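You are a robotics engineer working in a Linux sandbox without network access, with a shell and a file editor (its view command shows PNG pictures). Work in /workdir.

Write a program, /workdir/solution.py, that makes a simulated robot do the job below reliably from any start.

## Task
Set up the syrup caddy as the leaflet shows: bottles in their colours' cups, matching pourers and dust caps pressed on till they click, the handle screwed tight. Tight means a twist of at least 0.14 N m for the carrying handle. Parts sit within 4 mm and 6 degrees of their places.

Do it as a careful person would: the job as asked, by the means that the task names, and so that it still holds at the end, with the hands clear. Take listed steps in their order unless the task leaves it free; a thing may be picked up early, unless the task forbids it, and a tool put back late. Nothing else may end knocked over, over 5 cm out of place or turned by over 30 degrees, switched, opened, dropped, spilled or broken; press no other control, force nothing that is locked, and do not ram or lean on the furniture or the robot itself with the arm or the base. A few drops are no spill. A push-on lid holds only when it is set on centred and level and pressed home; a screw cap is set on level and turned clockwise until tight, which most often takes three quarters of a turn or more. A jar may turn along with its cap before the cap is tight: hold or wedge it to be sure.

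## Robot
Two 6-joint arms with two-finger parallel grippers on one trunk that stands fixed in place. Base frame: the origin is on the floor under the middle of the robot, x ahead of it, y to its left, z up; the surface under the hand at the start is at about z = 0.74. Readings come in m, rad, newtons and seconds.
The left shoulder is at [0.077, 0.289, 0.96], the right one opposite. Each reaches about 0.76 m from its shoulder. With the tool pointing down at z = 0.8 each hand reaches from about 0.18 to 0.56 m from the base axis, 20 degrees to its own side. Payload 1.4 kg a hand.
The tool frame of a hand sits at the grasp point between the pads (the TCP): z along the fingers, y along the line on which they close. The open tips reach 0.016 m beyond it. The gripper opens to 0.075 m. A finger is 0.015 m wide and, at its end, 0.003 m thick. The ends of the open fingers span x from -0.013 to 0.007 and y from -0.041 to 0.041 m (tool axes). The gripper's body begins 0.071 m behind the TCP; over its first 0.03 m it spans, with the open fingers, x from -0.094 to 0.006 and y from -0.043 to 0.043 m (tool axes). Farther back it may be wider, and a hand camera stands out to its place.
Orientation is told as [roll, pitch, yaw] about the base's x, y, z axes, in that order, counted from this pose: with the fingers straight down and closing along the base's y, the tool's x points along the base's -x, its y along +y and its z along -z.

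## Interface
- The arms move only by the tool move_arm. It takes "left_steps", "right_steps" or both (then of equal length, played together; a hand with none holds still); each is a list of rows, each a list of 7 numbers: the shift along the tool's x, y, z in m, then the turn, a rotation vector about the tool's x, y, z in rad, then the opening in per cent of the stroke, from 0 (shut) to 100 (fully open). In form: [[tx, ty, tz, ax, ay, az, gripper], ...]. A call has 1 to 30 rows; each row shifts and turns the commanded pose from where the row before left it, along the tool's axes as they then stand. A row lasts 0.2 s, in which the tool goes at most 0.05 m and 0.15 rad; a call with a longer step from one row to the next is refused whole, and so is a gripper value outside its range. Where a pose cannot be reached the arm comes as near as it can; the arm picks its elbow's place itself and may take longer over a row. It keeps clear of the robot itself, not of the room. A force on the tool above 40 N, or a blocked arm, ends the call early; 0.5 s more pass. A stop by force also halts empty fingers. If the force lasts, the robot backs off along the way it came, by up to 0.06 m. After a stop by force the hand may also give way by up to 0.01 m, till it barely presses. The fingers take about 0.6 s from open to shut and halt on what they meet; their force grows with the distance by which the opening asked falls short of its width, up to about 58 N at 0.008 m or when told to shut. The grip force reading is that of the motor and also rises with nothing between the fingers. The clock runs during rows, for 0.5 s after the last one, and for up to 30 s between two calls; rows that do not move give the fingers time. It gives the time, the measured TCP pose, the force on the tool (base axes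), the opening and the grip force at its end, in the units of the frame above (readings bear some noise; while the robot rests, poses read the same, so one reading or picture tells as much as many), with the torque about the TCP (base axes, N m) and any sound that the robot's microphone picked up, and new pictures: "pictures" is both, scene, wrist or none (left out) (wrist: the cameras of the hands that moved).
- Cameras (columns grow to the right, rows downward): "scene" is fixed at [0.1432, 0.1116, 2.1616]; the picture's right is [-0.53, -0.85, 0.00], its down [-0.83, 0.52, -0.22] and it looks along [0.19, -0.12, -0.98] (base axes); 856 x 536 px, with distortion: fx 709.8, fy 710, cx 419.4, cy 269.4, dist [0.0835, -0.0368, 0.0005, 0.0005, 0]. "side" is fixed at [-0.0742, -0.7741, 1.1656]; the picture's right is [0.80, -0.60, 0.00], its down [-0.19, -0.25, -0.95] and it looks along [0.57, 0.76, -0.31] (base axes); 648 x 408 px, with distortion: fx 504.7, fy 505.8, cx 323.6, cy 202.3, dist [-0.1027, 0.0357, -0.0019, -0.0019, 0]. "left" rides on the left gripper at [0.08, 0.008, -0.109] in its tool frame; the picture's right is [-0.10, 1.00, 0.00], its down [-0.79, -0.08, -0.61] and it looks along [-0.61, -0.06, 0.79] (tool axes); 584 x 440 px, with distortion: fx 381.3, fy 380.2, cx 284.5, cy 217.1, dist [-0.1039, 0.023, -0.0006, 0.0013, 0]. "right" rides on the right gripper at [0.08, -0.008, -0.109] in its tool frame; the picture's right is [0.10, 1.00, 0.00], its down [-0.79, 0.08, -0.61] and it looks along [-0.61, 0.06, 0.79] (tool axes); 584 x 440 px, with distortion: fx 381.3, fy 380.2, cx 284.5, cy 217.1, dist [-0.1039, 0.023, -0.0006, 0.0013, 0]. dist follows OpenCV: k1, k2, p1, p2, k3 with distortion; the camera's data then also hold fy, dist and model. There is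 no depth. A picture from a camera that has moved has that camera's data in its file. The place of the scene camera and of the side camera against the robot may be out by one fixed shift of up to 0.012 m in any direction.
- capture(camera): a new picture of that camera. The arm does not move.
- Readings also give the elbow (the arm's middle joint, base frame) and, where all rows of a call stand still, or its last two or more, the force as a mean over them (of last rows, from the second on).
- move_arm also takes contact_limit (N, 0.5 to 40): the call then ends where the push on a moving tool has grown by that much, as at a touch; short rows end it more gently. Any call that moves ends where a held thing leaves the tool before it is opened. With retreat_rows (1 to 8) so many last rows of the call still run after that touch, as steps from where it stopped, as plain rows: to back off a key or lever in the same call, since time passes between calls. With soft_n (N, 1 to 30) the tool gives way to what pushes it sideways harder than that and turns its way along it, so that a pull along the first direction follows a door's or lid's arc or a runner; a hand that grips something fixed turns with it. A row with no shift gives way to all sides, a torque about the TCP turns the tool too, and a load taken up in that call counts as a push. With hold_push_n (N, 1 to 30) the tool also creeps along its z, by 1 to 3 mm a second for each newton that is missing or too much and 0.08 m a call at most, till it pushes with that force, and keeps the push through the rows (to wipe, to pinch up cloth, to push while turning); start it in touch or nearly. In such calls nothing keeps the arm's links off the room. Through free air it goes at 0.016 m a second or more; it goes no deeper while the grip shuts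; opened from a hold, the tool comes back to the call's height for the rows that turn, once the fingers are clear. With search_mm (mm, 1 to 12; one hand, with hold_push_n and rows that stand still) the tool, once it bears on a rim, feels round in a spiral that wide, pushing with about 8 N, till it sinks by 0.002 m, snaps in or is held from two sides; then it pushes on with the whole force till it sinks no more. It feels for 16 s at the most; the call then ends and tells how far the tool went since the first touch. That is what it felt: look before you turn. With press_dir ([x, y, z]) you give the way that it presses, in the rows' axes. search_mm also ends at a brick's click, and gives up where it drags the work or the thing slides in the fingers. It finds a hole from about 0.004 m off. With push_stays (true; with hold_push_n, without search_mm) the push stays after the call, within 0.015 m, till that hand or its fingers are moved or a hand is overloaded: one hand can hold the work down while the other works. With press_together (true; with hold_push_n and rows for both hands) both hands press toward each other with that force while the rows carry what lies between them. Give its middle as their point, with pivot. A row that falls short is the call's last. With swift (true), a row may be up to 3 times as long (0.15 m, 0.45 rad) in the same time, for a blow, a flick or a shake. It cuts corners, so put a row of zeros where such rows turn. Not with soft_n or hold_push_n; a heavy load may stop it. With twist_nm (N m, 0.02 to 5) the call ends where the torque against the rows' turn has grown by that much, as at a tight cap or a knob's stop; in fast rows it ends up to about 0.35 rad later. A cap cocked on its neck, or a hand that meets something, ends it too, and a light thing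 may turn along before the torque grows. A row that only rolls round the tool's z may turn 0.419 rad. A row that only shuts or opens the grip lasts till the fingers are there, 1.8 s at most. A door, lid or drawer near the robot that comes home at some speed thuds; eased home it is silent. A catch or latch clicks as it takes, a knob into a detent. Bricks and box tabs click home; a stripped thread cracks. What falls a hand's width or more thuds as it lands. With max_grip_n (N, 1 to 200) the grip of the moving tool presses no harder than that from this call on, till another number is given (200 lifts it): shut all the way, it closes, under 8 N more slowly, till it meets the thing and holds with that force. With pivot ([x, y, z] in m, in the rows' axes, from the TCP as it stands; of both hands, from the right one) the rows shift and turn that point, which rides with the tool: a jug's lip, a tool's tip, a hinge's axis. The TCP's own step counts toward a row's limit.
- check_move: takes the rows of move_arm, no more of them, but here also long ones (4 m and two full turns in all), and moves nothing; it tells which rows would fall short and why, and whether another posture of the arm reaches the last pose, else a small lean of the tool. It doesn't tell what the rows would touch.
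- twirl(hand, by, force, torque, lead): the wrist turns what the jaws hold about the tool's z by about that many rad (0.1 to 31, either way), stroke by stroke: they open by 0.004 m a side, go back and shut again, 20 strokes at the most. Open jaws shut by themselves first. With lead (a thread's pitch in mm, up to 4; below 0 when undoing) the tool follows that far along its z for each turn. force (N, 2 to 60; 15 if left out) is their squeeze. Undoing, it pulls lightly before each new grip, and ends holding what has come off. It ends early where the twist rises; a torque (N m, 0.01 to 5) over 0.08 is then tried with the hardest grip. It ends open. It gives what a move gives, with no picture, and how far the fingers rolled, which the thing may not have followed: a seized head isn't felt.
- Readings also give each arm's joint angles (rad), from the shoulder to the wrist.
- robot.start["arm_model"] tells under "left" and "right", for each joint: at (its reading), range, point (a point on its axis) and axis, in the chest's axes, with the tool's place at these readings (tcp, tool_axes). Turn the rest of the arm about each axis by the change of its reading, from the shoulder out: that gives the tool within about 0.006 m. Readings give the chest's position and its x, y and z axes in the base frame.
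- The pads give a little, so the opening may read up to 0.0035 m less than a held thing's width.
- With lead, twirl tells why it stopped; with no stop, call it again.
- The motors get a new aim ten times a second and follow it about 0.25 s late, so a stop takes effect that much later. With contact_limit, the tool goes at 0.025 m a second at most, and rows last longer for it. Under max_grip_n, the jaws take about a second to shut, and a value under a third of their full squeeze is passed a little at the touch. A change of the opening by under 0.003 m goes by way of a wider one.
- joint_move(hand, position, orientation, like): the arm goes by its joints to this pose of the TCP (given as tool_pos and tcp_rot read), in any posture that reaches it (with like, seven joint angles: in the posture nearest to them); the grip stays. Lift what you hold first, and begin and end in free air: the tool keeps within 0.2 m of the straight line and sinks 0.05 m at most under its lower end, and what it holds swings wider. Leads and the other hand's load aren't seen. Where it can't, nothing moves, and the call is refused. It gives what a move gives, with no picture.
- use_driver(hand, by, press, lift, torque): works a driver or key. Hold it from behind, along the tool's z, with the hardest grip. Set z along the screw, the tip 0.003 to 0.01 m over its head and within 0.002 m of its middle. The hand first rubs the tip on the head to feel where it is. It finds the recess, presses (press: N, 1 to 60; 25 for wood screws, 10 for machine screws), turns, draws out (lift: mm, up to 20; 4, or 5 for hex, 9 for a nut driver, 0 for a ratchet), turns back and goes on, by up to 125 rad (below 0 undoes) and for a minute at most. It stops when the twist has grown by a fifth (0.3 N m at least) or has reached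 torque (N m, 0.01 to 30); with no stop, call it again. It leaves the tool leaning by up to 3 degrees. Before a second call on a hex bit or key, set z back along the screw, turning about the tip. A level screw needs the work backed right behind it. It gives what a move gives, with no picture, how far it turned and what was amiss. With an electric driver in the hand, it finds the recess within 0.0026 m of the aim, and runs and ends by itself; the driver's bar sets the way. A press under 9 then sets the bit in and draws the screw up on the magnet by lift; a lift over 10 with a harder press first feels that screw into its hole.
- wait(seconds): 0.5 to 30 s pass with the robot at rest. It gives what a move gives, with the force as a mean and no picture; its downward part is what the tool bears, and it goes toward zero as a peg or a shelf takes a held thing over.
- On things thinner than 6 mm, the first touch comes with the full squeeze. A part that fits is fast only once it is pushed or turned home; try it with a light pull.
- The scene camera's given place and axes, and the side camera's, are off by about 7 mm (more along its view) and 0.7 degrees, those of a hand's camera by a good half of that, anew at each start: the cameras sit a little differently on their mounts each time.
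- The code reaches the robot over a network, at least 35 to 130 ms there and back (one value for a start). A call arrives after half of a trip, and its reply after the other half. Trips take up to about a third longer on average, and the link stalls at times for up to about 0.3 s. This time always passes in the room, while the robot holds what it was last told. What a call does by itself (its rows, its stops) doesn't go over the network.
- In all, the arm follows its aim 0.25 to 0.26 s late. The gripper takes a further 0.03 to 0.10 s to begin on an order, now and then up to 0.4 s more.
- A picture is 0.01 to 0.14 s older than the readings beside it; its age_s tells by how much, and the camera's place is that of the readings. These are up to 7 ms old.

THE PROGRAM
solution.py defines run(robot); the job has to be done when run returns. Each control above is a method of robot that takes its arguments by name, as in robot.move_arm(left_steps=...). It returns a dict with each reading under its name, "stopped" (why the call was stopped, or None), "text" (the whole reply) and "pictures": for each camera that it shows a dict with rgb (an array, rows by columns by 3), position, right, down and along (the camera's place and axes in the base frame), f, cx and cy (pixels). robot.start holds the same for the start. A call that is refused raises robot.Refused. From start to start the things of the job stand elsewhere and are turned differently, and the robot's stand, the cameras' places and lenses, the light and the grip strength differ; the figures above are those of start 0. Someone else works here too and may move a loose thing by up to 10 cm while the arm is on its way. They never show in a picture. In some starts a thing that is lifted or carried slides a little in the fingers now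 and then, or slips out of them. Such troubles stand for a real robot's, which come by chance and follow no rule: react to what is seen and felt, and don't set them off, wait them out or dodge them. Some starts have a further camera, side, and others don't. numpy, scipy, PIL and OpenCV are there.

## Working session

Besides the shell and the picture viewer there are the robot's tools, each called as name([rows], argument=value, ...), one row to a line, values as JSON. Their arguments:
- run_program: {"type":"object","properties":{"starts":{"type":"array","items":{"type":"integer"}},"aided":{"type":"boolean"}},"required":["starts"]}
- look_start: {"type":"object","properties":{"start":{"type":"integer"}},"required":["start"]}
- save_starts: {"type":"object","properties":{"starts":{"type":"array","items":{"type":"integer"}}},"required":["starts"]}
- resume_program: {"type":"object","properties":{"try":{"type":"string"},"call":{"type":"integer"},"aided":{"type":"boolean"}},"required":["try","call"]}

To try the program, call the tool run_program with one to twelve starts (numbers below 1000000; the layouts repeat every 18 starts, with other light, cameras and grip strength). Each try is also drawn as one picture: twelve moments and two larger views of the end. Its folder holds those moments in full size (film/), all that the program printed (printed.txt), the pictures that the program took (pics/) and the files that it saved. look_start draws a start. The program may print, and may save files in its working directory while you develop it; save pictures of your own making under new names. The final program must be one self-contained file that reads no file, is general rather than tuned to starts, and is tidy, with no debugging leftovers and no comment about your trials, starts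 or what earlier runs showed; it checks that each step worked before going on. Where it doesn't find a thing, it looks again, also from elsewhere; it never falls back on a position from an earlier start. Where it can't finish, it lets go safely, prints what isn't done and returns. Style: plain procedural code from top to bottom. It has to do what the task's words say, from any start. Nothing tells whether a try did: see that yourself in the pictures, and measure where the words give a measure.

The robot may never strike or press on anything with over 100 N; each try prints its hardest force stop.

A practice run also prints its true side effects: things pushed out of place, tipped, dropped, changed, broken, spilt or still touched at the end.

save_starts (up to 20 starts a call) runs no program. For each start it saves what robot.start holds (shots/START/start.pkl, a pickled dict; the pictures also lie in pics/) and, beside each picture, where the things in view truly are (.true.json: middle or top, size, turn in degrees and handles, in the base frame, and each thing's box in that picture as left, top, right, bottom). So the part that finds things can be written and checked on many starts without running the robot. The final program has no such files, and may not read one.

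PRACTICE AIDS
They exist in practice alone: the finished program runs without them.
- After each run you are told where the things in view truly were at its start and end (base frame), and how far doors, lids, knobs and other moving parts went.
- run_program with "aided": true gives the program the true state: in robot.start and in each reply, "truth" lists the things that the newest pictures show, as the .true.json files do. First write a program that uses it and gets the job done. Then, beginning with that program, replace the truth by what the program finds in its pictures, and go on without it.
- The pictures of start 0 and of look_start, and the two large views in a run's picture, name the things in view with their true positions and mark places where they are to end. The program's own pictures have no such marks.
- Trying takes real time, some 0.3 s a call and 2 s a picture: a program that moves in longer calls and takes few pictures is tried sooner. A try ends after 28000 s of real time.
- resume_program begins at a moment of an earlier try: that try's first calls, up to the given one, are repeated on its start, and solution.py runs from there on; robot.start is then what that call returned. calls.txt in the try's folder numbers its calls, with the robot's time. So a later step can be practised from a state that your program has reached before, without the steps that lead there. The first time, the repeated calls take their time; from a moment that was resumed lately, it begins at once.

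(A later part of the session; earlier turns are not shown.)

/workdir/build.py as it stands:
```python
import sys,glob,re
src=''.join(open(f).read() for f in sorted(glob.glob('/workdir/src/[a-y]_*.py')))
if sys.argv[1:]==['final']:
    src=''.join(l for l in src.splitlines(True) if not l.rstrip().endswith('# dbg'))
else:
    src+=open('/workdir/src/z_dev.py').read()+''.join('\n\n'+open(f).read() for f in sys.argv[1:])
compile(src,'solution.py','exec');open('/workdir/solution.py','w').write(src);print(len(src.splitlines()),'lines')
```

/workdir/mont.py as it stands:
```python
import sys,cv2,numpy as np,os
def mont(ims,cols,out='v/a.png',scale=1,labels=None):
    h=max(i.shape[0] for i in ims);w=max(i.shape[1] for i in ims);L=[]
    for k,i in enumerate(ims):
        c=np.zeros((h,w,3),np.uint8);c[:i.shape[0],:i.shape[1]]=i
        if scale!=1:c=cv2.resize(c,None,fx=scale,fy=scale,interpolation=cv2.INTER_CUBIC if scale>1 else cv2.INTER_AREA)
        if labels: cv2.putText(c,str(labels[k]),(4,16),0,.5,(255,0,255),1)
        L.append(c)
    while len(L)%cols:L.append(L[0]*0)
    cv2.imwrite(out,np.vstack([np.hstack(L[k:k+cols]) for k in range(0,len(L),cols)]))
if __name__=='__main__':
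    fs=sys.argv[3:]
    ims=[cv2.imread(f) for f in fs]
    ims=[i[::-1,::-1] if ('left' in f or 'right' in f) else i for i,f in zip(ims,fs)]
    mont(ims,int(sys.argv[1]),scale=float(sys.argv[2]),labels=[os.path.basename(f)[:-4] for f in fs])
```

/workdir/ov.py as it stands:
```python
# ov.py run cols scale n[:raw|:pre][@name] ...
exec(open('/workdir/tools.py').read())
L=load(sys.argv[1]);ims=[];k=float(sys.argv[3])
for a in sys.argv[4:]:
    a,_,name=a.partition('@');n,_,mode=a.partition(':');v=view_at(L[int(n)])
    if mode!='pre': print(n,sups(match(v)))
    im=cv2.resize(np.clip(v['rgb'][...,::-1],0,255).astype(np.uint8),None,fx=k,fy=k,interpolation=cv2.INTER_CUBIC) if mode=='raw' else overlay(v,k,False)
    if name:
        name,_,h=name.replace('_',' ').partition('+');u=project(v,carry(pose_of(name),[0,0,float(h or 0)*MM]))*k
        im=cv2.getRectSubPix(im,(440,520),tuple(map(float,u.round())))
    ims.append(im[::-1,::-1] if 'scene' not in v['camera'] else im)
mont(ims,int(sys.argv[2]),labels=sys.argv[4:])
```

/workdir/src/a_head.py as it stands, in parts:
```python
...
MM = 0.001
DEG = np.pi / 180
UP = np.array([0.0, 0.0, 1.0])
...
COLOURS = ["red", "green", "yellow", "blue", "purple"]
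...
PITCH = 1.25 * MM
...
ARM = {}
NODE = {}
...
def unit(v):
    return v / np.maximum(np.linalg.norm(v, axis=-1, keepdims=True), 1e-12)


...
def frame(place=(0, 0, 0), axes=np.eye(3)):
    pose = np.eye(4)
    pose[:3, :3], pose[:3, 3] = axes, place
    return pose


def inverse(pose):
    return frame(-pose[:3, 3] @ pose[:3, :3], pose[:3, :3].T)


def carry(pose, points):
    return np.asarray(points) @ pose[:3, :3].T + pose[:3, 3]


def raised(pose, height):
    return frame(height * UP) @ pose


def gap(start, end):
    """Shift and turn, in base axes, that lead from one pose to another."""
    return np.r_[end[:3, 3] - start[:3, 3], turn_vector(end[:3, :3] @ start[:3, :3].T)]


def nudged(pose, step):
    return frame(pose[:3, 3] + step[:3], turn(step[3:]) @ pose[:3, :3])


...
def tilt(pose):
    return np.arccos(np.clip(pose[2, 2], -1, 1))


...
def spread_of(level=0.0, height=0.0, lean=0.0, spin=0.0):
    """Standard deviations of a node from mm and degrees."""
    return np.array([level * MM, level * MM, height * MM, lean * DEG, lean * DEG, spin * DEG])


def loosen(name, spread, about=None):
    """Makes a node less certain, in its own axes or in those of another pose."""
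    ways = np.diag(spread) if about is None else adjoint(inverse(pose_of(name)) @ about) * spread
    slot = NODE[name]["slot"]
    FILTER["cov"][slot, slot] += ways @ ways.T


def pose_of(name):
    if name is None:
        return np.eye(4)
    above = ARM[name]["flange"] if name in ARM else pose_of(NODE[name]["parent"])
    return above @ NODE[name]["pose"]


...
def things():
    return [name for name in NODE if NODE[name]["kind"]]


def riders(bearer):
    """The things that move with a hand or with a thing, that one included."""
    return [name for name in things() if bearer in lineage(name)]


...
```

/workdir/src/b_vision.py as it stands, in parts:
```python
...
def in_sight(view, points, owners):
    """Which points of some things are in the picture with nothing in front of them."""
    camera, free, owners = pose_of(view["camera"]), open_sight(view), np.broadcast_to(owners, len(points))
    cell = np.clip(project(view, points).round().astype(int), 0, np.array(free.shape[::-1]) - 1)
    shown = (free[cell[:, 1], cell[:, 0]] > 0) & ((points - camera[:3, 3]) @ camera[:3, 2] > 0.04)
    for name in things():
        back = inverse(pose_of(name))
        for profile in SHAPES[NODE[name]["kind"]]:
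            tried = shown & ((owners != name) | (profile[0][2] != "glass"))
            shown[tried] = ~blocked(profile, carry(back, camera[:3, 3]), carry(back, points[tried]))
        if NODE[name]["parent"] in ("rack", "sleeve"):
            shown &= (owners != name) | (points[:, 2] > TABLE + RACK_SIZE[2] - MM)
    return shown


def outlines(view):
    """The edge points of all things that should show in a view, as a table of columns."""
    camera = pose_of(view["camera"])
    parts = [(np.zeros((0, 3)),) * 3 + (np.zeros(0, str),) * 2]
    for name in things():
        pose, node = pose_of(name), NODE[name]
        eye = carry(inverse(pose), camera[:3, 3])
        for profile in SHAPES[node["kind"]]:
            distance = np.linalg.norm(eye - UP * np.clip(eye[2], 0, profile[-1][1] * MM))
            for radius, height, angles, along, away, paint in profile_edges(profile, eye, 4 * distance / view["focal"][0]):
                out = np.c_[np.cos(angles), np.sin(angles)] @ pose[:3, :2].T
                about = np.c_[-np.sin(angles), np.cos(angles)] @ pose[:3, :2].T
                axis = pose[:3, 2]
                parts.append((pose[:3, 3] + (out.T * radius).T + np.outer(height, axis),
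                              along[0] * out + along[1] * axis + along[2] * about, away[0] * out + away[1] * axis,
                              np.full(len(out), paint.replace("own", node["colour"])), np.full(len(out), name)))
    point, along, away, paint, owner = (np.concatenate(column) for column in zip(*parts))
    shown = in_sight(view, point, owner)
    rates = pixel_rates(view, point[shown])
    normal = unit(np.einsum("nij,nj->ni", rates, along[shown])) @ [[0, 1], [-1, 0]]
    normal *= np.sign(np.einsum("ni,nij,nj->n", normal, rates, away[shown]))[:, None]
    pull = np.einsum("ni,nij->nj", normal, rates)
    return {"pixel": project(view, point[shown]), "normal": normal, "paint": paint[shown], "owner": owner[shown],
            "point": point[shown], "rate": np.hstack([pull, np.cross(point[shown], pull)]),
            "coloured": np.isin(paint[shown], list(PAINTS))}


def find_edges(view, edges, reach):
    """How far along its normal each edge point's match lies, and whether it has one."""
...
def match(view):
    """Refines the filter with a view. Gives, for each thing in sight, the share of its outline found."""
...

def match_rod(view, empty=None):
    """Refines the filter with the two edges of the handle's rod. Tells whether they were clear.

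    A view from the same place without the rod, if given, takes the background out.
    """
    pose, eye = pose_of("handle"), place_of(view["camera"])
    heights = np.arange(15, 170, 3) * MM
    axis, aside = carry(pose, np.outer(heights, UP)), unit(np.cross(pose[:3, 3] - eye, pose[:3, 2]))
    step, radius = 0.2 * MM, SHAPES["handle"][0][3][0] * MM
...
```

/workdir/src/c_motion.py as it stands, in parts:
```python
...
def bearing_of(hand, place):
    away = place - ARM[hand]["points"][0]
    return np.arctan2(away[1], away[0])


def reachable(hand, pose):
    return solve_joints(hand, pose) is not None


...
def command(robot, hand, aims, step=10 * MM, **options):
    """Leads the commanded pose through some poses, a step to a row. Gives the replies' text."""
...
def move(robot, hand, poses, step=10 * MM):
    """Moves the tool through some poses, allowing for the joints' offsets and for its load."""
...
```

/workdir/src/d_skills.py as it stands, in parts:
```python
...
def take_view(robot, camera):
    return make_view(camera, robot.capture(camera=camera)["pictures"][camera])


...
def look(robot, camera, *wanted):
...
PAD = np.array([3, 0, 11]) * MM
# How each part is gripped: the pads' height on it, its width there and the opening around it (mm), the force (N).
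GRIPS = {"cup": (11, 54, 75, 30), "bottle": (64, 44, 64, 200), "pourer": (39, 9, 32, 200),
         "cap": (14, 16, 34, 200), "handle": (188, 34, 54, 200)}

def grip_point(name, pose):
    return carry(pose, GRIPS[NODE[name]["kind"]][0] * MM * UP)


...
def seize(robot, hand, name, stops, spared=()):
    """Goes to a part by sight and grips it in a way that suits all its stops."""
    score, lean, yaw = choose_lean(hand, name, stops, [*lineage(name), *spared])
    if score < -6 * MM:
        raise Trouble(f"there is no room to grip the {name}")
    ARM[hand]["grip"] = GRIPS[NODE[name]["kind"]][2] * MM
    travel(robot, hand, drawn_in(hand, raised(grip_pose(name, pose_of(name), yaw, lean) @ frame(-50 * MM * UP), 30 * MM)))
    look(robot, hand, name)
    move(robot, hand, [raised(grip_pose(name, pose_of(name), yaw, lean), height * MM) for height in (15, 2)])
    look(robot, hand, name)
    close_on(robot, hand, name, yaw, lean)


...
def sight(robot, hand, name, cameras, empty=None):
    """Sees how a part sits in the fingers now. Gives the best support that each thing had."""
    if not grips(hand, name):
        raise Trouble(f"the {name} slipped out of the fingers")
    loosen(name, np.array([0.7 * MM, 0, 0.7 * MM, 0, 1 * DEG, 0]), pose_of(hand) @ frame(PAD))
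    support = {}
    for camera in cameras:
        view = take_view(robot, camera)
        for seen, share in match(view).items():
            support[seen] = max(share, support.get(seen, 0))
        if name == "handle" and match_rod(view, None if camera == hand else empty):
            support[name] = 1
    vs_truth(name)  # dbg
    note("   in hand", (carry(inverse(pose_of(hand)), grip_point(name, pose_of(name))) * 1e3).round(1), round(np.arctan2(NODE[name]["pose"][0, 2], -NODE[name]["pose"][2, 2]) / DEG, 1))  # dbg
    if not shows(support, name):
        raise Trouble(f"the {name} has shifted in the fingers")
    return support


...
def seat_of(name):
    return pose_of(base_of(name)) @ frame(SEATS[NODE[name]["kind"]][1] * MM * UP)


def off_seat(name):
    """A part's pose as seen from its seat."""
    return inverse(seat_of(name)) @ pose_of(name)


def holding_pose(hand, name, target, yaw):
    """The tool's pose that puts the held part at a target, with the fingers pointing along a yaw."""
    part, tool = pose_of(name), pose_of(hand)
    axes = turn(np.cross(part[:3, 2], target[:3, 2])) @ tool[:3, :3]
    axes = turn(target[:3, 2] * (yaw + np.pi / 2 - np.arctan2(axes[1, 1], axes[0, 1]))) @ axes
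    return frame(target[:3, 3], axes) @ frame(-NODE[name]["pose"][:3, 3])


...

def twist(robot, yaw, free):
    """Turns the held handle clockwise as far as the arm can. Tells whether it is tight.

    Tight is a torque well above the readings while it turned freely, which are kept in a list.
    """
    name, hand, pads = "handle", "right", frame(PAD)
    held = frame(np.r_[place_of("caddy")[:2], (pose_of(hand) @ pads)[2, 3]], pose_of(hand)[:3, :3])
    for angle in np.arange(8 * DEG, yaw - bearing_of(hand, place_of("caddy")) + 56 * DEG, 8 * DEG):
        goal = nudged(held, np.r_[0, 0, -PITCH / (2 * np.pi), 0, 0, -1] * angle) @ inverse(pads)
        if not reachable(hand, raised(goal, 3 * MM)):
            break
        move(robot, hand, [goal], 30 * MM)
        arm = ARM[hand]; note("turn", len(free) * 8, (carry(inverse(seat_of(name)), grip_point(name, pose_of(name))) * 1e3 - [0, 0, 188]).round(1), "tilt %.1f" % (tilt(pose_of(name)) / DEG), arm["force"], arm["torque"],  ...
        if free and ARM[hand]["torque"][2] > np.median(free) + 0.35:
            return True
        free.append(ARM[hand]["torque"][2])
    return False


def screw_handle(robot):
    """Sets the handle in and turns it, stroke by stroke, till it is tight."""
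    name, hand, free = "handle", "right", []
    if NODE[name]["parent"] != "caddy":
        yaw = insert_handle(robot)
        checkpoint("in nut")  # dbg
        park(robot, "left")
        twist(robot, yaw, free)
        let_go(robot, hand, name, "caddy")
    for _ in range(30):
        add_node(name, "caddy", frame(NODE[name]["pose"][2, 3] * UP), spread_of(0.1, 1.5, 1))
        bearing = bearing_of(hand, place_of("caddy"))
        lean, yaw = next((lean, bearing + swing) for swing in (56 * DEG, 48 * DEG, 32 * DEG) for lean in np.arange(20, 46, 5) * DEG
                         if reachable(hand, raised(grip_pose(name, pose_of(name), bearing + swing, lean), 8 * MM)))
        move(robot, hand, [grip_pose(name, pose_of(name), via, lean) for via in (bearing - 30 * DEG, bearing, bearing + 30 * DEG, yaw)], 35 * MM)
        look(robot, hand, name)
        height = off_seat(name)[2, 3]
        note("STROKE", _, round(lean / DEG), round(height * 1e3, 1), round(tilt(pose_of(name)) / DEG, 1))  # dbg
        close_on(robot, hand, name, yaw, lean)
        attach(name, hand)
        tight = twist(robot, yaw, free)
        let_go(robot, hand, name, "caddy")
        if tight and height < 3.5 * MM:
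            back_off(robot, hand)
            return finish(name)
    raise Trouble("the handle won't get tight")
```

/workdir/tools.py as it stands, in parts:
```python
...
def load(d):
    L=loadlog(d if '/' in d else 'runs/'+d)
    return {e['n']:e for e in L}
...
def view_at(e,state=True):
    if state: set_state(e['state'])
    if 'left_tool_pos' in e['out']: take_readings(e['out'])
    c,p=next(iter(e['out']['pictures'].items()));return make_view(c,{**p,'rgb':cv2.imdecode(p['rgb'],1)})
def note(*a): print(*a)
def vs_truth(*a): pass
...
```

run_program(starts=[11,1,2], aided=true)

```text
start 11: the program ran to its end; ended at 1173 s after 938 calls; force stops 0; side effects: none; picture: runs/011_start11/film.png
truly, at the start (base frame, m): syrup caddy base middle [0.632, -0.091, 0.762], turned -80.0 degrees; red syrup bottle middle [0.497, 0.208, 0.801], turned -116.0 degrees; green syrup bottle middle [0.638, 0.154, 0.801], turned -70.0 degrees; yellow syrup bottle middle [0.525, 0.31, 0.801], turned -51.0 degrees; blue syrup bottle middle [0.467, 0.023, 0.801], turned -105.0 degrees; purple syrup bottle middle [0.679, 0.246, 0.801], turned -96.0 degrees; red pourer middle [0.486, -0.38, 0.785], turned -101.0 degrees; red dust cap middle [0.417, -0.472, 0.782], turned -101.0 degrees; green pourer middle [0.466, -0.482, 0.785], turned -101.0 degrees; green dust cap middle [0.447, -0.319, 0.782], turned -101.0 degrees; yellow pourer middle [0.506, -0.278, 0.785], turned -101.0 degrees; yellow dust cap middle [0.427, -0.421, 0.782], turned -101.0 degrees; blue pourer middle [0.496, -0.329, 0.785], turned -101.0 degrees; blue dust cap middle [0.457, -0.268, 0.782], turned -101.0 degrees; purple pourer middle [0.476, -0.431, 0.785], turned -101.0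 degrees; purple dust cap middle [0.437, -0.37, 0.782], turned -101.0 degrees
truly, at the end (base frame, m): syrup caddy base middle [0.418, -0.01, 0.762], turned -84.0 degrees; red syrup bottle middle [0.351, -0.017, 0.823], turned -153.0 degrees; green syrup bottle middle [0.405, -0.077, 0.823], turned -122.0 degrees; yellow syrup bottle middle [0.477, -0.043, 0.823], turned -93.0 degrees; blue syrup bottle middle [0.469, 0.036, 0.823], turned -117.0 degrees; purple syrup bottle middle [0.39, 0.053, 0.823], turned -146.0 degrees; red pourer middle [0.351, -0.017, 0.899], turned -48.0 degrees; red dust cap middle [0.351, -0.017, 0.928], turned -33.0 degrees; green pourer middle [0.405, -0.077, 0.899], turned -50.0 degrees; green dust cap middle [0.405, -0.077, 0.928], turned -67.0 degrees; yellow pourer middle [0.477, -0.043, 0.899], turned -74.0 degrees; yellow dust cap middle [0.477, -0.043, 0.928], turned -53.0 degrees; blue pourer middle [0.469, 0.036, 0.899], turned -60.0 degrees; blue dust cap middle [0.469, 0.036, 0.928], turned -61.0 degrees; purple pourer middle [0.39, 0.053, 0.899], turned 23.0 degrees; purple dust cap middle [0.39, 0.053, 0.928], turned 15.0 degrees
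Done.

start 1: the program ran to its end; ended at 1130 s after 920 calls; force stops 0; side effects: none; picture: runs/011_start1/film.png
truly, at the start (base frame, m): syrup caddy base middle [0.595, 0.023, 0.762], turned -87.0 degrees; red syrup bottle middle [0.491, 0.352, 0.801], turned -67.0 degrees; green syrup bottle middle [0.633, 0.294, 0.801], turned -87.0 degrees; yellow syrup bottle middle [0.364, 0.298, 0.801], turned -105.0 degrees; blue syrup bottle middle [0.562, 0.254, 0.801], turned -120.0 degrees; purple syrup bottle middle [0.684, 0.4, 0.801], turned -58.0 degrees; red pourer middle [0.491, -0.253, 0.785], turned -97.0 degrees; red dust cap middle [0.428, -0.351, 0.782], turned -97.0 degrees; green pourer middle [0.478, -0.357, 0.785], turned -97.0 degrees; green dust cap middle [0.447, -0.196, 0.782], turned -97.0 degrees; yellow pourer middle [0.503, -0.15, 0.785], turned -97.0 degrees; yellow dust cap middle [0.435, -0.299, 0.782], turned -97.0 degrees; blue pourer middle [0.497, -0.202, 0.785], turned -97.0 degrees; blue dust cap middle [0.454, -0.144, 0.782], turned -97.0 degrees; purple pourer middle [0.484, -0.305, 0.785], turned -97.0 degrees; purple dust cap middle [0.441, -0.247, 0.782], turned -97.0 degrees
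truly, at the end (base frame, m): syrup caddy base middle [0.387, 0.0, 0.762], turned -121.0 degrees; red syrup bottle middle [0.328, 0.036, 0.823], turned -153.0 degrees; green syrup bottle middle [0.336, -0.044, 0.823], turned -167.0 degrees; yellow syrup bottle middle [0.412, -0.062, 0.823], turned -178.0 degrees; blue syrup bottle middle [0.455, 0.006, 0.823], turned 161.0 degrees; purple syrup bottle middle [0.401, 0.067, 0.823], turned -154.0 degrees; red pourer middle [0.328, 0.036, 0.899], turned -93.0 degrees; red dust cap middle [0.328, 0.036, 0.928], turned -102.0 degrees; green pourer middle [0.336, -0.044, 0.899], turned -89.0 degrees; green dust cap middle [0.336, -0.044, 0.928], turned -112.0 degrees; yellow pourer middle [0.412, -0.062, 0.899], turned -119.0 degrees; yellow dust cap middle [0.412, -0.062, 0.928], turned -100.0 degrees; blue pourer middle [0.455, 0.006, 0.899], turned -94.0 degrees; blue dust cap middle [0.455, 0.006, 0.928], turned -96.0 degrees; purple pourer middle [0.401, 0.067, 0.899], turned -26.0 degrees; purple dust cap middle [0.401, 0.067, 0.928], turned -27.0 degrees
Setback: the handle is not where it was
Setback: the handle is not where it was
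Setback: the handle is not where it was
Setback: something holds the right hand off
Traceback (most recent call last):
  File "solution.py", line 1566, in run
    globals().get("experiment", _run)(robot)
    ~~~~~~~~~~~~~~~~~~~~~~~~~~~~~~~~~^^^^^^^
  File "solution.py", line 1479, in run
    set_up_caddy(robot)
    ~~~~~~~~~~~~^^^^^^^
  File "solution.py", line 1468, in set_up_caddy
    persist(robot, screw_handle)
    ~~~~~~~^^^^^^^^^^^^^^^^^^^^^
  File "solution.py", line 1455, in persist
    raise Trouble("too many setbacks")
<run_path>.Trouble: too many setbacks

start 2: the program ran to its end; ended at 92 s after 55 calls; force stops 0; side effects: syrup yellow is still touched; picture: runs/011_start2/film.png
truly, at the start (base frame, m): syrup caddy base middle [0.579, 0.066, 0.762], turned -79.0 degrees; red syrup bottle middle [0.481, 0.334, 0.801], turned -70.0 degrees; green syrup bottle middle [0.686, 0.261, 0.801], turned -112.0 degrees; yellow syrup bottle middle [0.407, 0.307, 0.801], turned -109.0 degrees; blue syrup bottle middle [0.595, 0.28, 0.801], turned -116.0 degrees; purple syrup bottle middle [0.649, 0.374, 0.801], turned -118.0 degrees; red pourer middle [0.506, -0.248, 0.785], turned -108.0 degrees; red dust cap middle [0.426, -0.331, 0.782], turned -108.0 degrees; green pourer middle [0.473, -0.347, 0.785], turned -108.0 degrees; green dust cap middle [0.474, -0.183, 0.782], turned -108.0 degrees; yellow pourer middle [0.538, -0.149, 0.785], turned -108.0 degrees; yellow dust cap middle [0.442, -0.282, 0.782], turned -108.0 degrees; blue pourer middle [0.522, -0.199, 0.785], turned -108.0 degrees; blue dust cap middle [0.491, -0.134, 0.782], turned -108.0 degrees; purple pourer middle [0.489, -0.297, 0.785], turned -108.0 degrees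; purple dust cap middle [0.458, -0.232, 0.782], turned -108.0 degrees
truly, at the end (base frame, m): syrup caddy base middle [0.418, 0.01, 0.762], turned -76.0 degrees; red syrup bottle middle [0.481, 0.334, 0.801], turned -70.0 degrees; green syrup bottle middle [0.686, 0.261, 0.801], turned -112.0 degrees; yellow syrup bottle middle [0.483, -0.017, 0.825], turned -142.0 degrees; blue syrup bottle middle [0.595, 0.28, 0.801], turned -116.0 degrees; purple syrup bottle middle [0.649, 0.374, 0.801], turned -118.0 degrees; red pourer middle [0.506, -0.248, 0.785], turned -108.0 degrees; red dust cap middle [0.426, -0.331, 0.782], turned -108.0 degrees; green pourer middle [0.473, -0.347, 0.785], turned -108.0 degrees; green dust cap middle [0.474, -0.183, 0.782], turned -108.0 degrees; yellow pourer middle [0.538, -0.149, 0.785], turned -108.0 degrees; yellow dust cap middle [0.442, -0.282, 0.782], turned -108.0 degrees; blue pourer middle [0.522, -0.199, 0.785], turned -108.0 degrees; blue dust cap middle [0.491, -0.134, 0.782], turned -108.0 degrees; purple pourer middle [0.489, -0.297, 0.785], turned -108.0 degrees; purple dust cap middle [0.458, -0.232, 0.782], turned -108.0 degrees
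Setback: the yellow bottle has shifted in the fingers
Setback: the yellow bottle has shifted in the fingers
Setback: the yellow bottle has shifted in the fingers
Setback: the left arm stopped: out of reach
Traceback (most recent call last):
  File "solution.py", line 1566, in run
    globals().get("experiment", _run)(robot)
    ~~~~~~~~~~~~~~~~~~~~~~~~~~~~~~~~~^^^^^^^
  File "solution.py", line 1479, in run
    set_up_caddy(robot)
    ~~~~~~~~~~~~^^^^^^^
  File "solution.py", line 1462, in set_up_caddy
    persist(robot, fit, next_bottle())
    ~~~~~~~^^^^^^^^^^^^^^^^^^^^^^^^^^^
  File "solution.py", line 1455, in persist
    raise Trouble("too many setbacks")
<run_path>.Trouble: too many setbacks
```

```bash
cd /workdir; tail -1 runs/011*/notes.txt; grep -v "way \|lower" runs/011_start2/notes.txt | cut -c1-200 | head -60; grep "RESULT\|STROKE\|TROUBLE" runs/011_start11/notes.txt | tr '\n' ';'; echo;  grep "RESULT\|STROKE\|TROUBLE" runs/011_start1/notes.txt | tr '\n' ';'
```

```text
3 caddy 1.38 ['blue', 'purple', 'red', 'green', 'yellow'] 0.85
3 rack 1.42 {'pourer': (['yellow', 'blue', 'red', 'purple', 'green'], np.float32(0.19649267)), 'cap': (['blue', 'green', 'purple', 'yellow', 'red'], np.float32(0.6268966))}
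3 bottle red 1.13 [0.47 0.31]
3 bottle green 1.1 [0.671 0.235]
3 bottle yellow 1.16 [0.398 0.286]
3 bottle blue 1.1 [0.584 0.256]
3 bottle purple 1.04 [0.635 0.346]
3    look scene 0.3s bBot1 gBot2 pBot1 rBot1 yBot0 bCap7 gCap9 pCap7 rCap9 yCap8 bCup7 gCup6 pCup6 rCup7 yCup7 Han9 bPou5 gPou6 pPou4 rPou3 yPou8 Sle8
3 CHECKPOINT calibrate ('left',)
5 tips True
6    look left  0.3s bBot6 gBot5 Cad8 bCap9 gCap9 bCup8 gCup8 pCup8 rCup9 yCup7 bPou9 yPou9
6    TRUTH caddy true [579  66 762] tilt 0 est-true [ -5.1 -16.9  -0. ] est tilt 0.0
7 tips True
8    look left  0.2s gBot2 Cad8 bCap9 gCap9 pCap9 rCap9 yCap7 bCup9 gCup8 pCup9 rCup9 yCup7 Han6 bPou7 gPou8 pPou8 rPou7 yPou8 Sle9
8    TRUTH caddy true [579  66 762] tilt 0 est-true [ -3.5 -15.7  -0. ] est tilt 0.0
9 CHECKPOINT calibrate ('right',)
11 tips True
12    look right 0.3s bBot5 pBot4 rBot7 Cad8 bCap9 bCup8 gCup9 pCup8 rCup9 yCup7 yPou9
12    TRUTH caddy true [579  66 762] tilt 0 est-true [ 1.5 -8.6 -0. ] est tilt 0.0
13 tips True
14    look right 0.3s bBot4 gBot5 pBot3 rBot5 yBot5 Cad8 bCup8 gCup9 pCup7 rCup9 yCup7
14    TRUTH caddy true [579  66 762] tilt 0 est-true [ 1.8 -8.7 -0. ] est tilt 0.0
14 CHECKPOINT bring_caddy ()
14 lean red cup (25, 13, 14)
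16    look right 0.2s bBot6 pBot6 Cad8 bCup8 gCup8 pCup8 rCup9 yCup6
16    TRUTH 
18    look right 0.2s bBot7 pBot5 Cad9 bCup4 gCup8 pCup6 rCup6 yCup6
18    TRUTH 
20 settled 2 [-0.5  0.1  0.2  3.9 -0.2 -2.8]
21 gripped red cup 0.0536 [-0.4  0.4  0.1 -0.1  0.   0.4]
26    look right 0.3s bBot5 gBot1 pBot5 rBot6 yBot7 Cad7 bCap9 bCup8 gCup9 pCup8 rCup9 yCup7 yPou6
26    TRUTH caddy true [418  10 762] tilt 0 est-true [ 1.9 -4.6 -0. ] est tilt 0.0
26 caddy off spot [10.   5.4 -0. ]
27 lean red bottle (20, 4, 18)
27 lean green bottle (40, 8, 11)
27 lean yellow bottle (20, 1, 18)
27 lean blue bottle (20, -3, 18)
27 lean purple bottle (30, 0, 14)
27 CHECKPOINT fit ('yellow bottle',)
27 lean yellow bottle (20, 1, 18)
29    look left  0.2s bBot5 gBot2 pBot6 rBot5 yBot5 bCup7
29    TRUTH yellow bottle true [407 307 801] tilt 0 est-true [ 6.4 -5.7 -0. ] est tilt 0.0
31    look left  0.2s bBot5 gBot2 rBot8 yBot6
31    TRUTH yellow bottle true [407 307 801] tilt 0 est-true [ 7.  -6.3 -0. ] est tilt 0.0
32 settled 1 [ 0.3 -0.1  0.   7.7  1.6  2.2]
33 gripped yellow bottle 0.0427 [-0.3  0.7 -0.7 -2.9  0.3  1.5]
36    look left  0.2s bBot6 rBot6 yBot0
36    TRUTH yellow bottle true [403 306 817] tilt 1 est-true [10.1 -4.9 11.8] est tilt 0.4
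36    in hand [ 2.4 -0.1 10.4] -20.0
36 TROUBLE the yellow bottle has shifted in the fingers
39 again caddy 0.88 [ 0.  0.  0. -0. -0. -0.]
39 again rack 1.52 [ 1. -0.  0.  0. -0. -0.]
39 bottle red 1.13 [0.488 0.325]
39 bottle green 1.1 [0.689 0.247]
39 bottle blue 1.1 [0.599 0.268]
39 bottle purple 1.03 [0.653 0.361]
39    look scene 0.3s bBot2 gBot0 pBot1 rBot2 yBot0 bCap7 gCap7 pCap7 rCap9 yCap7 bCup8 gCup8 pCup8 rCup9 yCup9 Han9 bPou6 gPou6 pPou5 yPou9 Sle8
41    look left  0.3s yBot0 Cad8 bCap9 gCap9 pCap9 yCap9 gCup8 yCup8 bPou9 gPou9 pPou9 rPou9 yPou9
41    TRUTH yellow bottle true [479 -13 844] tilt 0 est-true [ 8.  -7.3 17.7] est tilt 0.2
41    in hand [ 2.5 -0.1 10.3] -19.8
96 RESULT yellow bottle [np.True_] [ 1.3  0.1 -0.8] 0.4;129 RESULT green bottle [np.True_] [ 0.5 -1.3  0.2] 0.2;162 RESULT blue bottle [np.True_] [0.  0.1 0. ] 0.5;201 RESULT red bottle [np.True_] [-0.2  0.3  0.9] 0.4;235 RESULT purple bottle [np.True_] [-0.7 -0.7  0.9] 0.3;272 RESULT blue pourer [np.True_, np.True_] [ 0.1 -0.1 -0.4] 0.5;305 RESULT yellow pourer [np.True_, np.True_] [-0.5  0.1 -0.4] 0.1;342 RESULT purple pourer [np.True_, np.True_] [ 1.   1.2 -0.9] 0.2;378 RESULT green pourer [np.True_, np.True_] [ 0.6  0.2 -1. ] 0.6;418 RESULT red pourer [np.True_, np.True_] [-0.2 -0.3 -1. ] 0.7;460 RESULT blue cap [np.True_, np.True_] [ 0.5  0.2 -0.5] 0.6;499 RESULT yellow cap [np.True_, np.True_] [ 0.3 -0.  -0.4] 0.2;536 RESULT purple cap [np.True_, np.True_] [-0.   0.5 -0.4] 0.3;572 RESULT green cap [np.True_, np.True_] [0.2 0.2 0. ] 0.5;610 RESULT red cap [np.True_, np.True_] [ 0.4  0.1 -0.3] 0.1;651 RESULT stud [-0.6 -0.4  5.6];670 STROKE 0 25 7.0 0.1;689 STROKE 1 25 6.6 0.2;708 STROKE 2 25 5.8 0.1;728 STROKE 3 20 7.0 0.4;747 STROKE 4 25 5.3 0.1;767 STROKE 5 20 6.6 0.4;786 STROKE 6 25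 4.5 0.1;806 STROKE 7 20 4.2 0.0;827 STROKE 8 20 5.5 0.4;846 STROKE 9 20 3.9 0.1;866 STROKE 10 20 5.3 0.5;885 STROKE 11 20 3.3 0.2;906 STROKE 12 20 3.3 0.2;926 STROKE 13 20 2.2 0.1;
67 RESULT yellow bottle [np.True_] [-0.2  0.2  0.3] 0.5;102 RESULT green bottle [np.True_] [0.5 0.7 1.5] 0.1;134 RESULT blue bottle [np.True_] [ 0.8 -0.   0.2] 0.7;171 RESULT red bottle [np.True_] [-0.2  2.1  1.2] 0.5;209 RESULT purple bottle [np.True_] [0.8 0.6 0.8] 0.2;247 RESULT blue pourer [np.True_, np.True_] [-0.   1.6 -0.1] 0.1;286 RESULT purple pourer [np.True_, np.True_] [-0.5  0.2 -0.7] 0.4;322 RESULT yellow pourer [np.True_, np.True_] [-2.1 -0.4  0.1] 0.7;356 RESULT red pourer [np.True_, np.True_] [-1.9 -0.7 -0.5] 0.8;391 RESULT green pourer [np.True_, np.True_] [-0.2  0.  -0.7] 1.2;431 RESULT blue cap [np.True_, np.False_] [ 0.1 -0.1 -0.1] 0.4;478 RESULT purple cap [np.True_, np.False_] [-0.3 -0.6  1.3] 0.4;516 RESULT yellow cap [np.True_, np.False_] [ 1.   0.1 -0.9] 0.0;556 RESULT red cap [np.True_, np.True_] [0.4 0.3 0.5] 1.2;591 RESULT green cap [np.True_, np.False_] [-0.3  0.1  0.6] 1.0;630 RESULT stud [1.3 1.7 5.9];649 STROKE 0 20 6.2 0.3;670 STROKE 1 25 5.4 0.5;689 STROKE 2 20 5.2 0.5;709 STROKE 3 20 5.3 0.3;729 STROKE 4 20 4.7 0.4;752 STROKE 5 20 4.7 0.3;773 STROKE 6 20 4.0 0.4;792 STROKE 7 20 3.9 0.3;814 STROKE 8 20 4.6 0.2;837 STROKE 9 20 5.6 1.5;861 TROUBLE the handle is not where it was;866 STROKE 0 20 3.6 0.2;888 TROUBLE the handle is not where it was;893 STROKE 0 20 4.3 0.3;914 TROUBLE the handle is not where it was;919 STROKE 0 20 6.0 0.8;919 TROUBLE something holds the right hand off;tail: option used in invalid context -- 1
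```

```bash
cd /workdir && for s in 1 11; do grep END runs/011_start$s/notes.txt; awk '$2=="turn"{gsub(/[\[\]]/," "); printf "%d ", $(NF-3)*100} $2=="STROKE"{print ""}' runs/011_start$s/notes.txt; echo; done; awk '$1>=800 && $1<=860' runs/011_start1/notes.txt | grep -v TRUTH | cut -c1-140; tail -8 runs/011_start11/notes.txt | cut -c1-140; grep "TRUTH yellow\|in hand\|!!" runs/011_start2/notes.txt
```

```text
920 END real 1201 s cpu 67 s
3 1 1 6 -1 5 1 0 3 4 2 0 5 -1 
0 5 0 5 5 8 4 7 4 5 5 8 1 
3 1 9 1 4 -1 6 5 7 2 3 6 4 
5 5 0 3 6 4 3 2 3 6 -4 3 2 
5 4 6 7 5 1 1 0 4 5 3 -2 0 
4 2 4 -1 0 -1 6 4 1 1 3 1 1 
4 1 6 5 2 1 3 4 -2 1 5 2 5 
2 2 0 2 -1 3 3 8 4 5 4 3 3 
4 0 6 1 4 4 4 4 7 8 3 4 -2 
7 2 -2 4 2 7 6 2 2 3 4 3 -1 
3 8 2 4 5 6 2 2 -1 4 6 2 1 3 
-1 4 6 -2 1 2 1 2 -2 -1 -3 7 4 1 
1 -3 4 -3 -3 8 3 4 2 1 4 -1 7 5 

938 END real 1252 s cpu 62 s
2 4 -1 2 0 -2 6 2 2 2 3 6 7 3 
2 -2 1 3 3 1 0 3 -1 2 5 5 3 
-2 3 -3 0 -1 -1 -1 2 5 3 -2 1 1 
3 6 2 1 4 6 4 1 5 5 2 5 -1 
5 -3 5 1 7 7 5 3 2 5 2 5 3 
0 3 0 1 0 -1 4 0 5 5 6 -1 0 
6 1 4 6 5 5 6 3 4 0 3 3 0 
4 5 4 7 5 4 6 3 4 7 6 8 5 
1 2 6 7 5 1 5 -1 3 4 2 1 3 
-2 1 1 -1 4 1 4 5 3 7 2 3 0 
6 6 7 2 3 0 5 2 5 3 4 5 3 
4 -1 4 7 7 1 2 3 5 3 3 1 0 
4 6 11 2 5 4 1 0 5 5 4 3 6 
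4 2 3 5 4 -1 8 5 6 7 5 6 2 
4 -5 15 14 23 45 
800 turn 856 [0.5 2.7 5.5] tilt 0.0 [ 4.5  2.9 -2.9] [-0.08  0.17  0.06] lag 6 0.0327
801 turn 864 [0.5 2.6 5.5] tilt 0.1 [ 5.1  3.  -3.6] [-0.01  0.21  0.01] lag 2 0.0327
802 turn 872 [0.7 2.5 5.6] tilt 0.1 [ 4.   2.4 -2.7] [0.03 0.1  0.04] lag 2 0.0327
803 turn 880 [0.8 2.4 5.8] tilt 0.2 [ 2.1 -0.7 -8.6] [ 0.12 -0.02  0.04] lag 4 0.0327
804 turn 888 [0.8 2.4 5.9] tilt 0.1 [ 5.4  3.2 -4.2] [0.06 0.1  0.04] lag 4 0.0327
805 turn 896 [1.2 2.4 5.6] tilt 0.1 [ 0.1 -2.3 -9.4] [0.17 0.03 0.04] lag 4 0.0327
806 turn 904 [0.8 2.  5.7] tilt 0.3 [ 0.4 -1.3 -9.5] [-0.03  0.09  0.07] lag 3 0.0327
807 turn 912 [0.9 1.9 5.7] tilt 0.3 [  0.4  -1.4 -10. ] [-0.05  0.08  0.08] lag 5 0.0327
808 turn 920 [1.2 1.4 5.8] tilt 0.1 [ -0.8  -1.8 -10.2] [-0.03 -0.24  0.03] lag -0 0.0327
809 turn 928 [0.9 1.3 6. ] tilt 0.3 [  0.4  -1.5 -10.6] [-0.08  0.12  0.04] lag 3 0.0327
810 turn 936 [0.9 1.1 6. ] tilt 0.3 [-0.2 -1.5 -9.7] [-0.17  0.12 -0.02] lag 3 0.0327
814    look right 0.3s bBot4 pBot0 rBot1 Cad9 bCap9 rCap9 yCap9 bCup7 pCup5 Han7 bPou9 pPou0 rPou8
814 STROKE 8 20 4.6 0.2
819 settled 5 [ 0.2  0.1  0.1 -2.8 -0.8  0.8]
820 gripped handle 0.0329 [ 0.7 -0.2  1.1  0.9  0.6 -0.6]
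821 turn 944 [-0.2  3.4  6.6] tilt 0.2 [6.9 2.4 0.3] [-0.04  0.45  0.07] lag 5 0.0329
822 turn 952 [-0.5  3.9  6. ] tilt 0.2 [-1.4 -2.7 -8.9] [0.09 0.22 0.02] lag 10 0.0329
823 turn 960 [-0.2  3.2  6.2] tilt 0.1 [ 5.7  2.8 -1.3] [-0.05  0.44 -0.02] lag 5 0.0329
824 turn 968 [0.3 3.2 6.4] tilt 0.0 [ 5.   1.2 -4.2] [0.24 0.05 0.04] lag 5 0.0329
825 turn 976 [-0.1  3.   6.4] tilt 0.3 [ 6.7  2.6 -2.1] [0.   0.35 0.02] lag 6 0.0329
826 turn 984 [0.  2.8 6.2] tilt 0.1 [ 3.6 -0.6 -5.8] [0.36 0.07 0.07] lag 5 0.0329
827 turn 992 [-1.   2.8  5.8] tilt 0.2 [ -0.9  -2.6 -10.5] [0.29 0.01 0.06] lag 4 0.0329
828 turn 1000 [-1.   2.7  6. ] tilt 0.1 [ 1.  -1.1 -6.5] [0.06 0.16 0.02] lag 1 0.0329
829 turn 1008 [-0.9  2.4  5.8] tilt 0.1 [ 0.9 -2.5 -8.9] [0.15 0.05 0.02] lag 1 0.0329
830 turn 1016 [-1.7  2.6  6. ] tilt 0.2 [ 2.5 -1.5 -4.6] [0.16 0.24 0.03] lag 7 0.0329
831 turn 1024 [-1.5  1.9  5.9] tilt 0.1 [ 3.5  0.8 -3.1] [0.07 0.15 0.04] lag 2 0.0329
832 turn 1032 [-2.4  3.   6.2] tilt 0.5 [-1.5 -3.1 -8. ] [ 0.27 -0.24  0.03] lag 7 0.0329
833 turn 1040 [-2.6  3.2  6.3] tilt 0.4 [ -0.9  -4.5 -10.1] [ 0.29 -0.13 -0.01] lag 10 0.0329
837    look right 0.3s bBot0 pBot0 rBot2 Cad4 bCap8 rCap0 yCap0 bCup5 pCup1 Han8 bPou4 rPou1
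837 STROKE 9 20 5.6 1.5
842 settled 5 [ 0.6 -0.1  0.2  1.1 -0.6 -3.7]
843 gripped handle 0.033 [-1.1 -0.8 -0.3 -1.3  3.5  2.7]
844 turn 1048 [-0.8  4.8  7.9] tilt 1.9 [ -3.6  -2.8 -15.2] [ 0.24 -0.32  0.03] lag -5 0.033
845 turn 1056 [-1.6  3.4  7.7] tilt 2.0 [ -0.9  -1.5 -14.4] [ 0.14 -0.3   0.08] lag -2 0.033
846 turn 1064 [-2.2  2.6  7.4] tilt 2.0 [ 2.7  4.2 -8.3] [-0.18 -0.21  0.02] lag -3 0.033
847 turn 1072 [-2.7  2.6  7.5] tilt 2.0 [ 4.   3.2 -7.5] [-0.11  0.18  0.04] lag 1 0.033
848 turn 1080 [-2.8  3.6  7.4] tilt 2.0 [ 6.3  3.1 -7.6] [-0.04  0.27  0.05] lag -2 0.033
849 turn 1088 [-2.8  2.9  6.9] tilt 2.1 [ 3.7  1.1 -9.3] [ 0.07 -0.1   0.06] lag 2 0.033
850 turn 1096 [-3.1  2.7  6.3] tilt 2.2 [ -2.1  -2.9 -17.1] [ 0.28 -0.13  0.02] lag 5 0.033
851 turn 1104 [-3.8  2.5  6.7] tilt 2.5 [ 4.   2.1 -8.9] [0.35 0.08 0.02] lag 9 0.033
852 turn 1112 [-4.9  2.4  6.5] tilt 2.5 [ -0.3  -2.1 -13.4] [ 0.33 -0.1  -0.01] lag 1 0.033
853 turn 1120 [-6.8  3.4  6.5] tilt 3.0 [ -1.   -3.2 -16.6] [ 0.26 -0.13  0.04] lag 5 0.033
854 turn 1128 [-7.3  3.7  6.4] tilt 3.1 [ -2.3  -3.8 -15.3] [ 0.25 -0.12  0.06] lag 4 0.033
855 turn 1136 [-7.8  3.8  6.8] tilt 3.1 [ 3.3  1.1 -7.8] [0.45 0.06 0.02] lag 4 0.033
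856 turn 1144 [-8.2  3.9  6.8] tilt 3.1 [ 3.5  0.9 -8.3] [0.5  0.05 0.01] lag 2 0.033
857 turn 1152 [-8.3  4.5  7. ] tilt 3.1 [ -0.9  -4.  -14.7] [0.31 0.04 0.03] lag 3 0.033
929 turn 1464 [-0.7 -1.8  2.5] tilt 0.8 [ 3.8  2.  -0.1] [-0.06  0.22  0.04] lag -14 0.0329
930 turn 1472 [-0.6 -1.2  2.4] tilt 0.9 [ 1.4  2.2 -2.6] [ 0.   -0.24 -0.05] lag -24 0.0329
931 turn 1480 [-0.7 -1.5  2.6] tilt 0.8 [1.5 2.1 0.9] [-0.03 -0.1   0.15] lag -30 0.0329
932 turn 1488 [-0.8 -1.5  2.3] tilt 0.7 [0.8 1.  0.2] [-0.01 -0.2   0.14] lag -37 0.0329
933 turn 1496 [-1.2 -2.6  2.5] tilt 0.6 [ 3.4  2.4 -0.6] [-0.16  0.04  0.23] lag -40 0.0329
934 turn 1504 [-0.7 -2.3  2.2] tilt 0.6 [-0.6 -0.7 -1.1] [-0.02 -0.05  0.45] lag -62 0.0329
937 way right 18.0 [[0.25, -0.42, 1.03]]
938 END real 1252 s cpu 62 s
29    TRUTH yellow bottle true [407 307 801] tilt 0 est-true [ 6.4 -5.7 -0. ] est tilt 0.0
31    TRUTH yellow bottle true [407 307 801] tilt 0 est-true [ 7.  -6.3 -0. ] est tilt 0.0
36    TRUTH yellow bottle true [403 306 817] tilt 1 est-true [10.1 -4.9 11.8] est tilt 0.4
36    in hand [ 2.4 -0.1 10.4] -20.0
41    TRUTH yellow bottle true [479 -13 844] tilt 0 est-true [ 8.  -7.3 17.7] est tilt 0.2
41    in hand [ 2.5 -0.1 10.3] -19.8
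46    TRUTH yellow bottle true [479 -13 844] tilt 1 est-true [ 8.4 -7.  18.2] est tilt 0.2
46    in hand [2.8 0.  9.6] -20.1
51    TRUTH yellow bottle true [480 -15 846] tilt 1 est-true [10.5 -9.6 20.9] est tilt 6.9
51    in hand [-0.5 -1.   7.6] -13.2
53    TRUTH yellow bottle true [483 -17 838] tilt 3 est-true [ 0.9 -4.3  9.3] est tilt 0.9
53    in hand [-0.5 -1.   7.2] -12.7
54    !! None ["left hand out of reach, approached as far as the arm can: row 1 (row 1: the arm can't take that pose from this posture; short by 0.005 m and 0.017 rad)"]
```

```bash
cd /workdir && python3 ov.py 011_start2 3 0.8 31 36 41 >/dev/null
```

```text
(no output)
```

View /workdir/v/a.png

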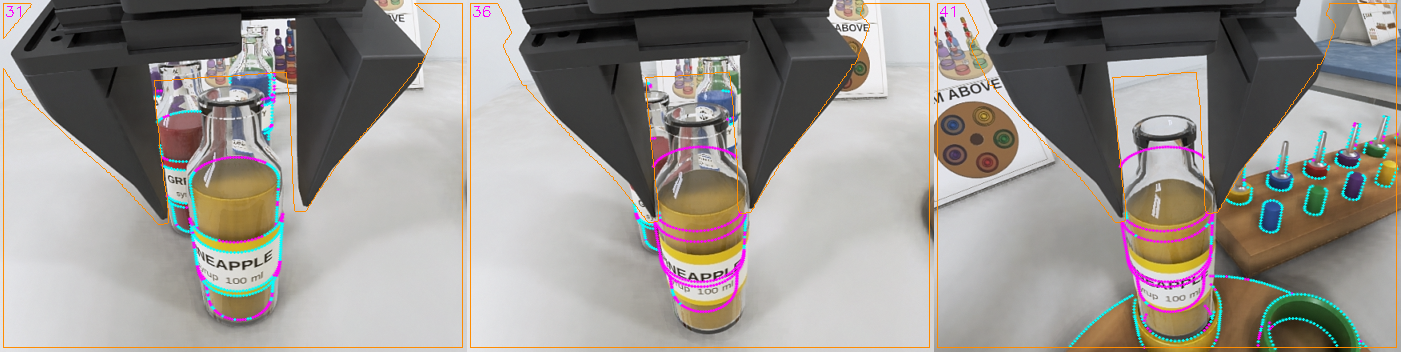

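```bash
cd /workdir && cat > ed.py <<'EOF'
import glob
def rep(a,b,n=1):
    hit=[f for f in glob.glob('/workdir/src/*.py') if a in open(f).read()]
    assert len(hit)==1,(hit,a[:80]);s=open(hit[0]).read();assert n is None or s.count(a)==n,(s.count(a),a[:80]);open(hit[0],'w').write(s.replace(a,b))
def fun(name,new):
    import re
    hit=[f for f in glob.glob('/workdir/src/[a-y]*.py') if f'\ndef {name}(' in open(f).read()];assert len(hit)==1,(hit,name)
    s=open(hit[0]).read();a=s.index(f'\ndef {name}(')+1;m=re.search(r'\n\n\n',s[a:]);b=a+m.start()+1 if m else len(s)
    if not new.strip(): s=s[:a-2]+s[b:]
    else: s=s[:a]+new.strip('\n')+'\n'+s[b:]
    open(hit[0],'w').write(s)
EOF
python3 - <<'EOF'
from ed import *
rep('''def outlines(view):
    """The edge points of all things that should show in a view, as a table of columns."""''','''def outlines(view, names=None):
    """The edge points of the things that should show in a view, as a table of columns."""''')
rep('''    for name in things():
        pose, node = pose_of(name), NODE[name]
''','''    for name in names or things():
        pose, node = pose_of(name), NODE[name]
''')
rep('''def match_rod(''','''def find_slide(view, name):
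    """Moves a held part down its axis to where the edges across that axis fit best."""
    held, slides, scores = NODE[name]["pose"], np.arange(-3, 26, 1.5) * MM, []
    for slide in slides:
        NODE[name]["pose"] = held @ frame(-slide * UP)
        edges = outlines(view, [name])
        weights = (unit(edges["rate"][:, :3]) @ pose_of(name)[:3, 2]) ** 2 * np.isin(edges["paint"], COLOURS + ["knob"])
        misses, found = find_edges(view, edges, 5) if weights.any() else (0, 0)
        scores.append(np.sum(weights * found / (1 + (misses / 2) ** 2)) / (weights.sum() + 2) - 3 * abs(slide))
    note("   slide", round(slides[np.argmax(scores)] * 1e3, 1), "".join(str(int(np.clip(x * 10, 0, 9))) for x in scores))  # dbg
    NODE[name]["pose"] = held @ frame(-slides[np.argmax(scores)] * (max(scores) > 0.2) * UP)


def match_rod(''')
rep('''        view = take_view(robot, camera)
        for seen''','''        view = take_view(robot, camera)
        if camera == hand:
            find_slide(view, name)
        for seen''')
fun('twist','''
def twist(robot, swing, torques):
    """Turns the held handle clockwise, giving way in all other directions. Tells whether it is tight.

    Tight is a torque well above those read so far, which are kept in a list.
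    """
    arm, step = ARM["right"], 8 * DEG
    for _ in range(round(swing / step)):
        way, pads = np.r_[0, 0, PITCH / (2 * np.pi), 0, 0, 1] * -step, frame(carry(pose_of("right"), PAD))
        if not reachable("right", raised(nudged(pads, way) @ inverse(pads) @ pose_of("right"), 3 * MM)):
            break
        eased = nudged(arm["aim"], 0.4 * gap(arm["aim"], arm["read"]) * [1, 1, 1, 1, 1, 0]) @ frame(PAD)
        command(robot, "right", [nudged(eased, way) @ frame(-PAD)], 30 * MM)
        note("turn", len(torques) * 8, (carry(inverse(seat_of("handle")), grip_point("handle", pose_of("handle"))) * 1e3 - [0, 0, 188]).round(1), "tilt %.1f" % (tilt(pose_of("handle")) / DEG), arm["force"], arm["torque"], "lag %.0f" % (gap(arm["read"], arm["aim"])[5] * 1e3), arm["opening"])  # dbg
        torques.append(arm["torque"][2])
        if torques[-1] > np.median(torques + [0]) + 0.35:
            return True
    return False
''')
rep('''    name, hand, free = "handle", "right", []
''','''    name, hand, torques = "handle", "right", NODE["handle"].setdefault("torques", [])
''')
rep('''        twist(robot, yaw, free)
        let_go''','''        held = raised(seat_of(name), off_seat(name)[2, 3] - 0.5 * MM)
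        stroke = [holding_pose(hand, name, held, angle) for angle in np.arange(yaw, bearing_of(hand, held[:3, 3]) - 56 * DEG, -8 * DEG)]
        move(robot, hand, [pose for pose in stroke if reachable(hand, raised(pose, 3 * MM))], 15 * MM)
        let_go''')
rep('''        tight = twist(robot, yaw, free)''','''        tight = twist(robot, 2 * (yaw - bearing), torques)''')
rep('''if tight and height < 3.5 * MM:''','''if tight and (height < 3.5 * MM or len(torques) > 130):''')
rep('''        look(robot, hand, name)
        height = off''','''        loosen("caddy", spread_of(0.7, 0, 0, 1))
        look(robot, hand, name); vs_truth("caddy")
        height = off''')
rep('"bottle": (64, 44, 64, 200)','"bottle": (58, 44, 64, 200)')
rep('"cap": (14, 16, 34, 200)','"cap": (11, 16, 34, 200)')
EOF
cat > t13.py <<'EOF'
exec(open('/workdir/tools.py').read())
L=load(sys.argv[1])
for n,e in L.items():
    if not e.get('state'): continue
    if sys.argv[2:] and not int(sys.argv[2])<=n<=int(sys.argv[3]): continue
    v=view_at(e);h=v['camera'].split()[0]
    if h in ARM and riders(h): print(n,riders(h),end='');find_slide(v,riders(h)[0]);print('      ',round(match(v).get(riders(h)[0],-1),2),end=' ')
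EOF
python3 t13.py 011_start2; python3 t13.py 011_start11 370 650;python3 build.py; python3 ov.py 011_start11 3 3 $(grep "look right" runs/011_start11/notes.txt | awk '$1>612 && $1<635 {print $1"@handle+195"}' | head -3)
```

```text
36 ['yellow bottle']   slide 15.0 00000000001342100000
       0.65 41 ['yellow bottle']   slide 21.0 20000000000000134210
       0.63 46 ['yellow bottle']   slide 19.5 11000000000000133200
       0.65 51 ['yellow bottle']   slide 21.0 21000000000000133210
       0.65 53 ['yellow bottle']   slide 0.0 12410000000000000000
       0.39 387 ['red pourer']   slide 0.0 13731000000000000000
       1.0 389 ['red pourer']   slide 0.0 03731000000000000000
       0.93 392 ['red pourer']   slide 0.0 03731000000000000000
       0.93 427 ['blue cap']   slide 0.0 14510000000000000000
       1.0 429 ['blue cap']   slide 0.0 12720000000000000000
       1.0 432 ['blue cap']   slide 0.0 12720000000000000000
       1.0 470 ['yellow cap']   slide 0.0 02641000000000000000
       1.0 472 ['yellow cap']   slide 0.0 13720000000000000000
       1.0 475 ['yellow cap']   slide 0.0 12731000000000000000
       1.0 508 ['purple cap']   slide 0.0 13610000000000000000
       0.88 511 ['purple cap']   slide 0.0 12720000000000000000
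       1.0 514 ['purple cap']   slide 0.0 12720000000000000000
       1.0 545 ['green cap']   slide 0.0 14620000000000000000
       1.0 547 ['green cap']   slide 0.0 13721000000000000000
       0.96 550 ['green cap']   slide 0.0 13721000000000000000
       1.0 581 ['red cap']   slide 0.0 03720000000000000000
       0.96 583 ['red cap']   slide 0.0 12820000000000000000
       1.0 586 ['red cap']   slide 0.0 02720000000000000000
       1.0 624 ['handle']   slide 0.0 03411100000000000000
       0.7 626 ['handle']   slide 0.0 02521110000000000000
       0.71 630 ['handle']   slide 0.0 02521110000000000000
       0.66 633 ['handle']   slide 0.0 02421100000000000000
       0.5 1588 lines
614 Han9
616 Han8
624 Han7
```

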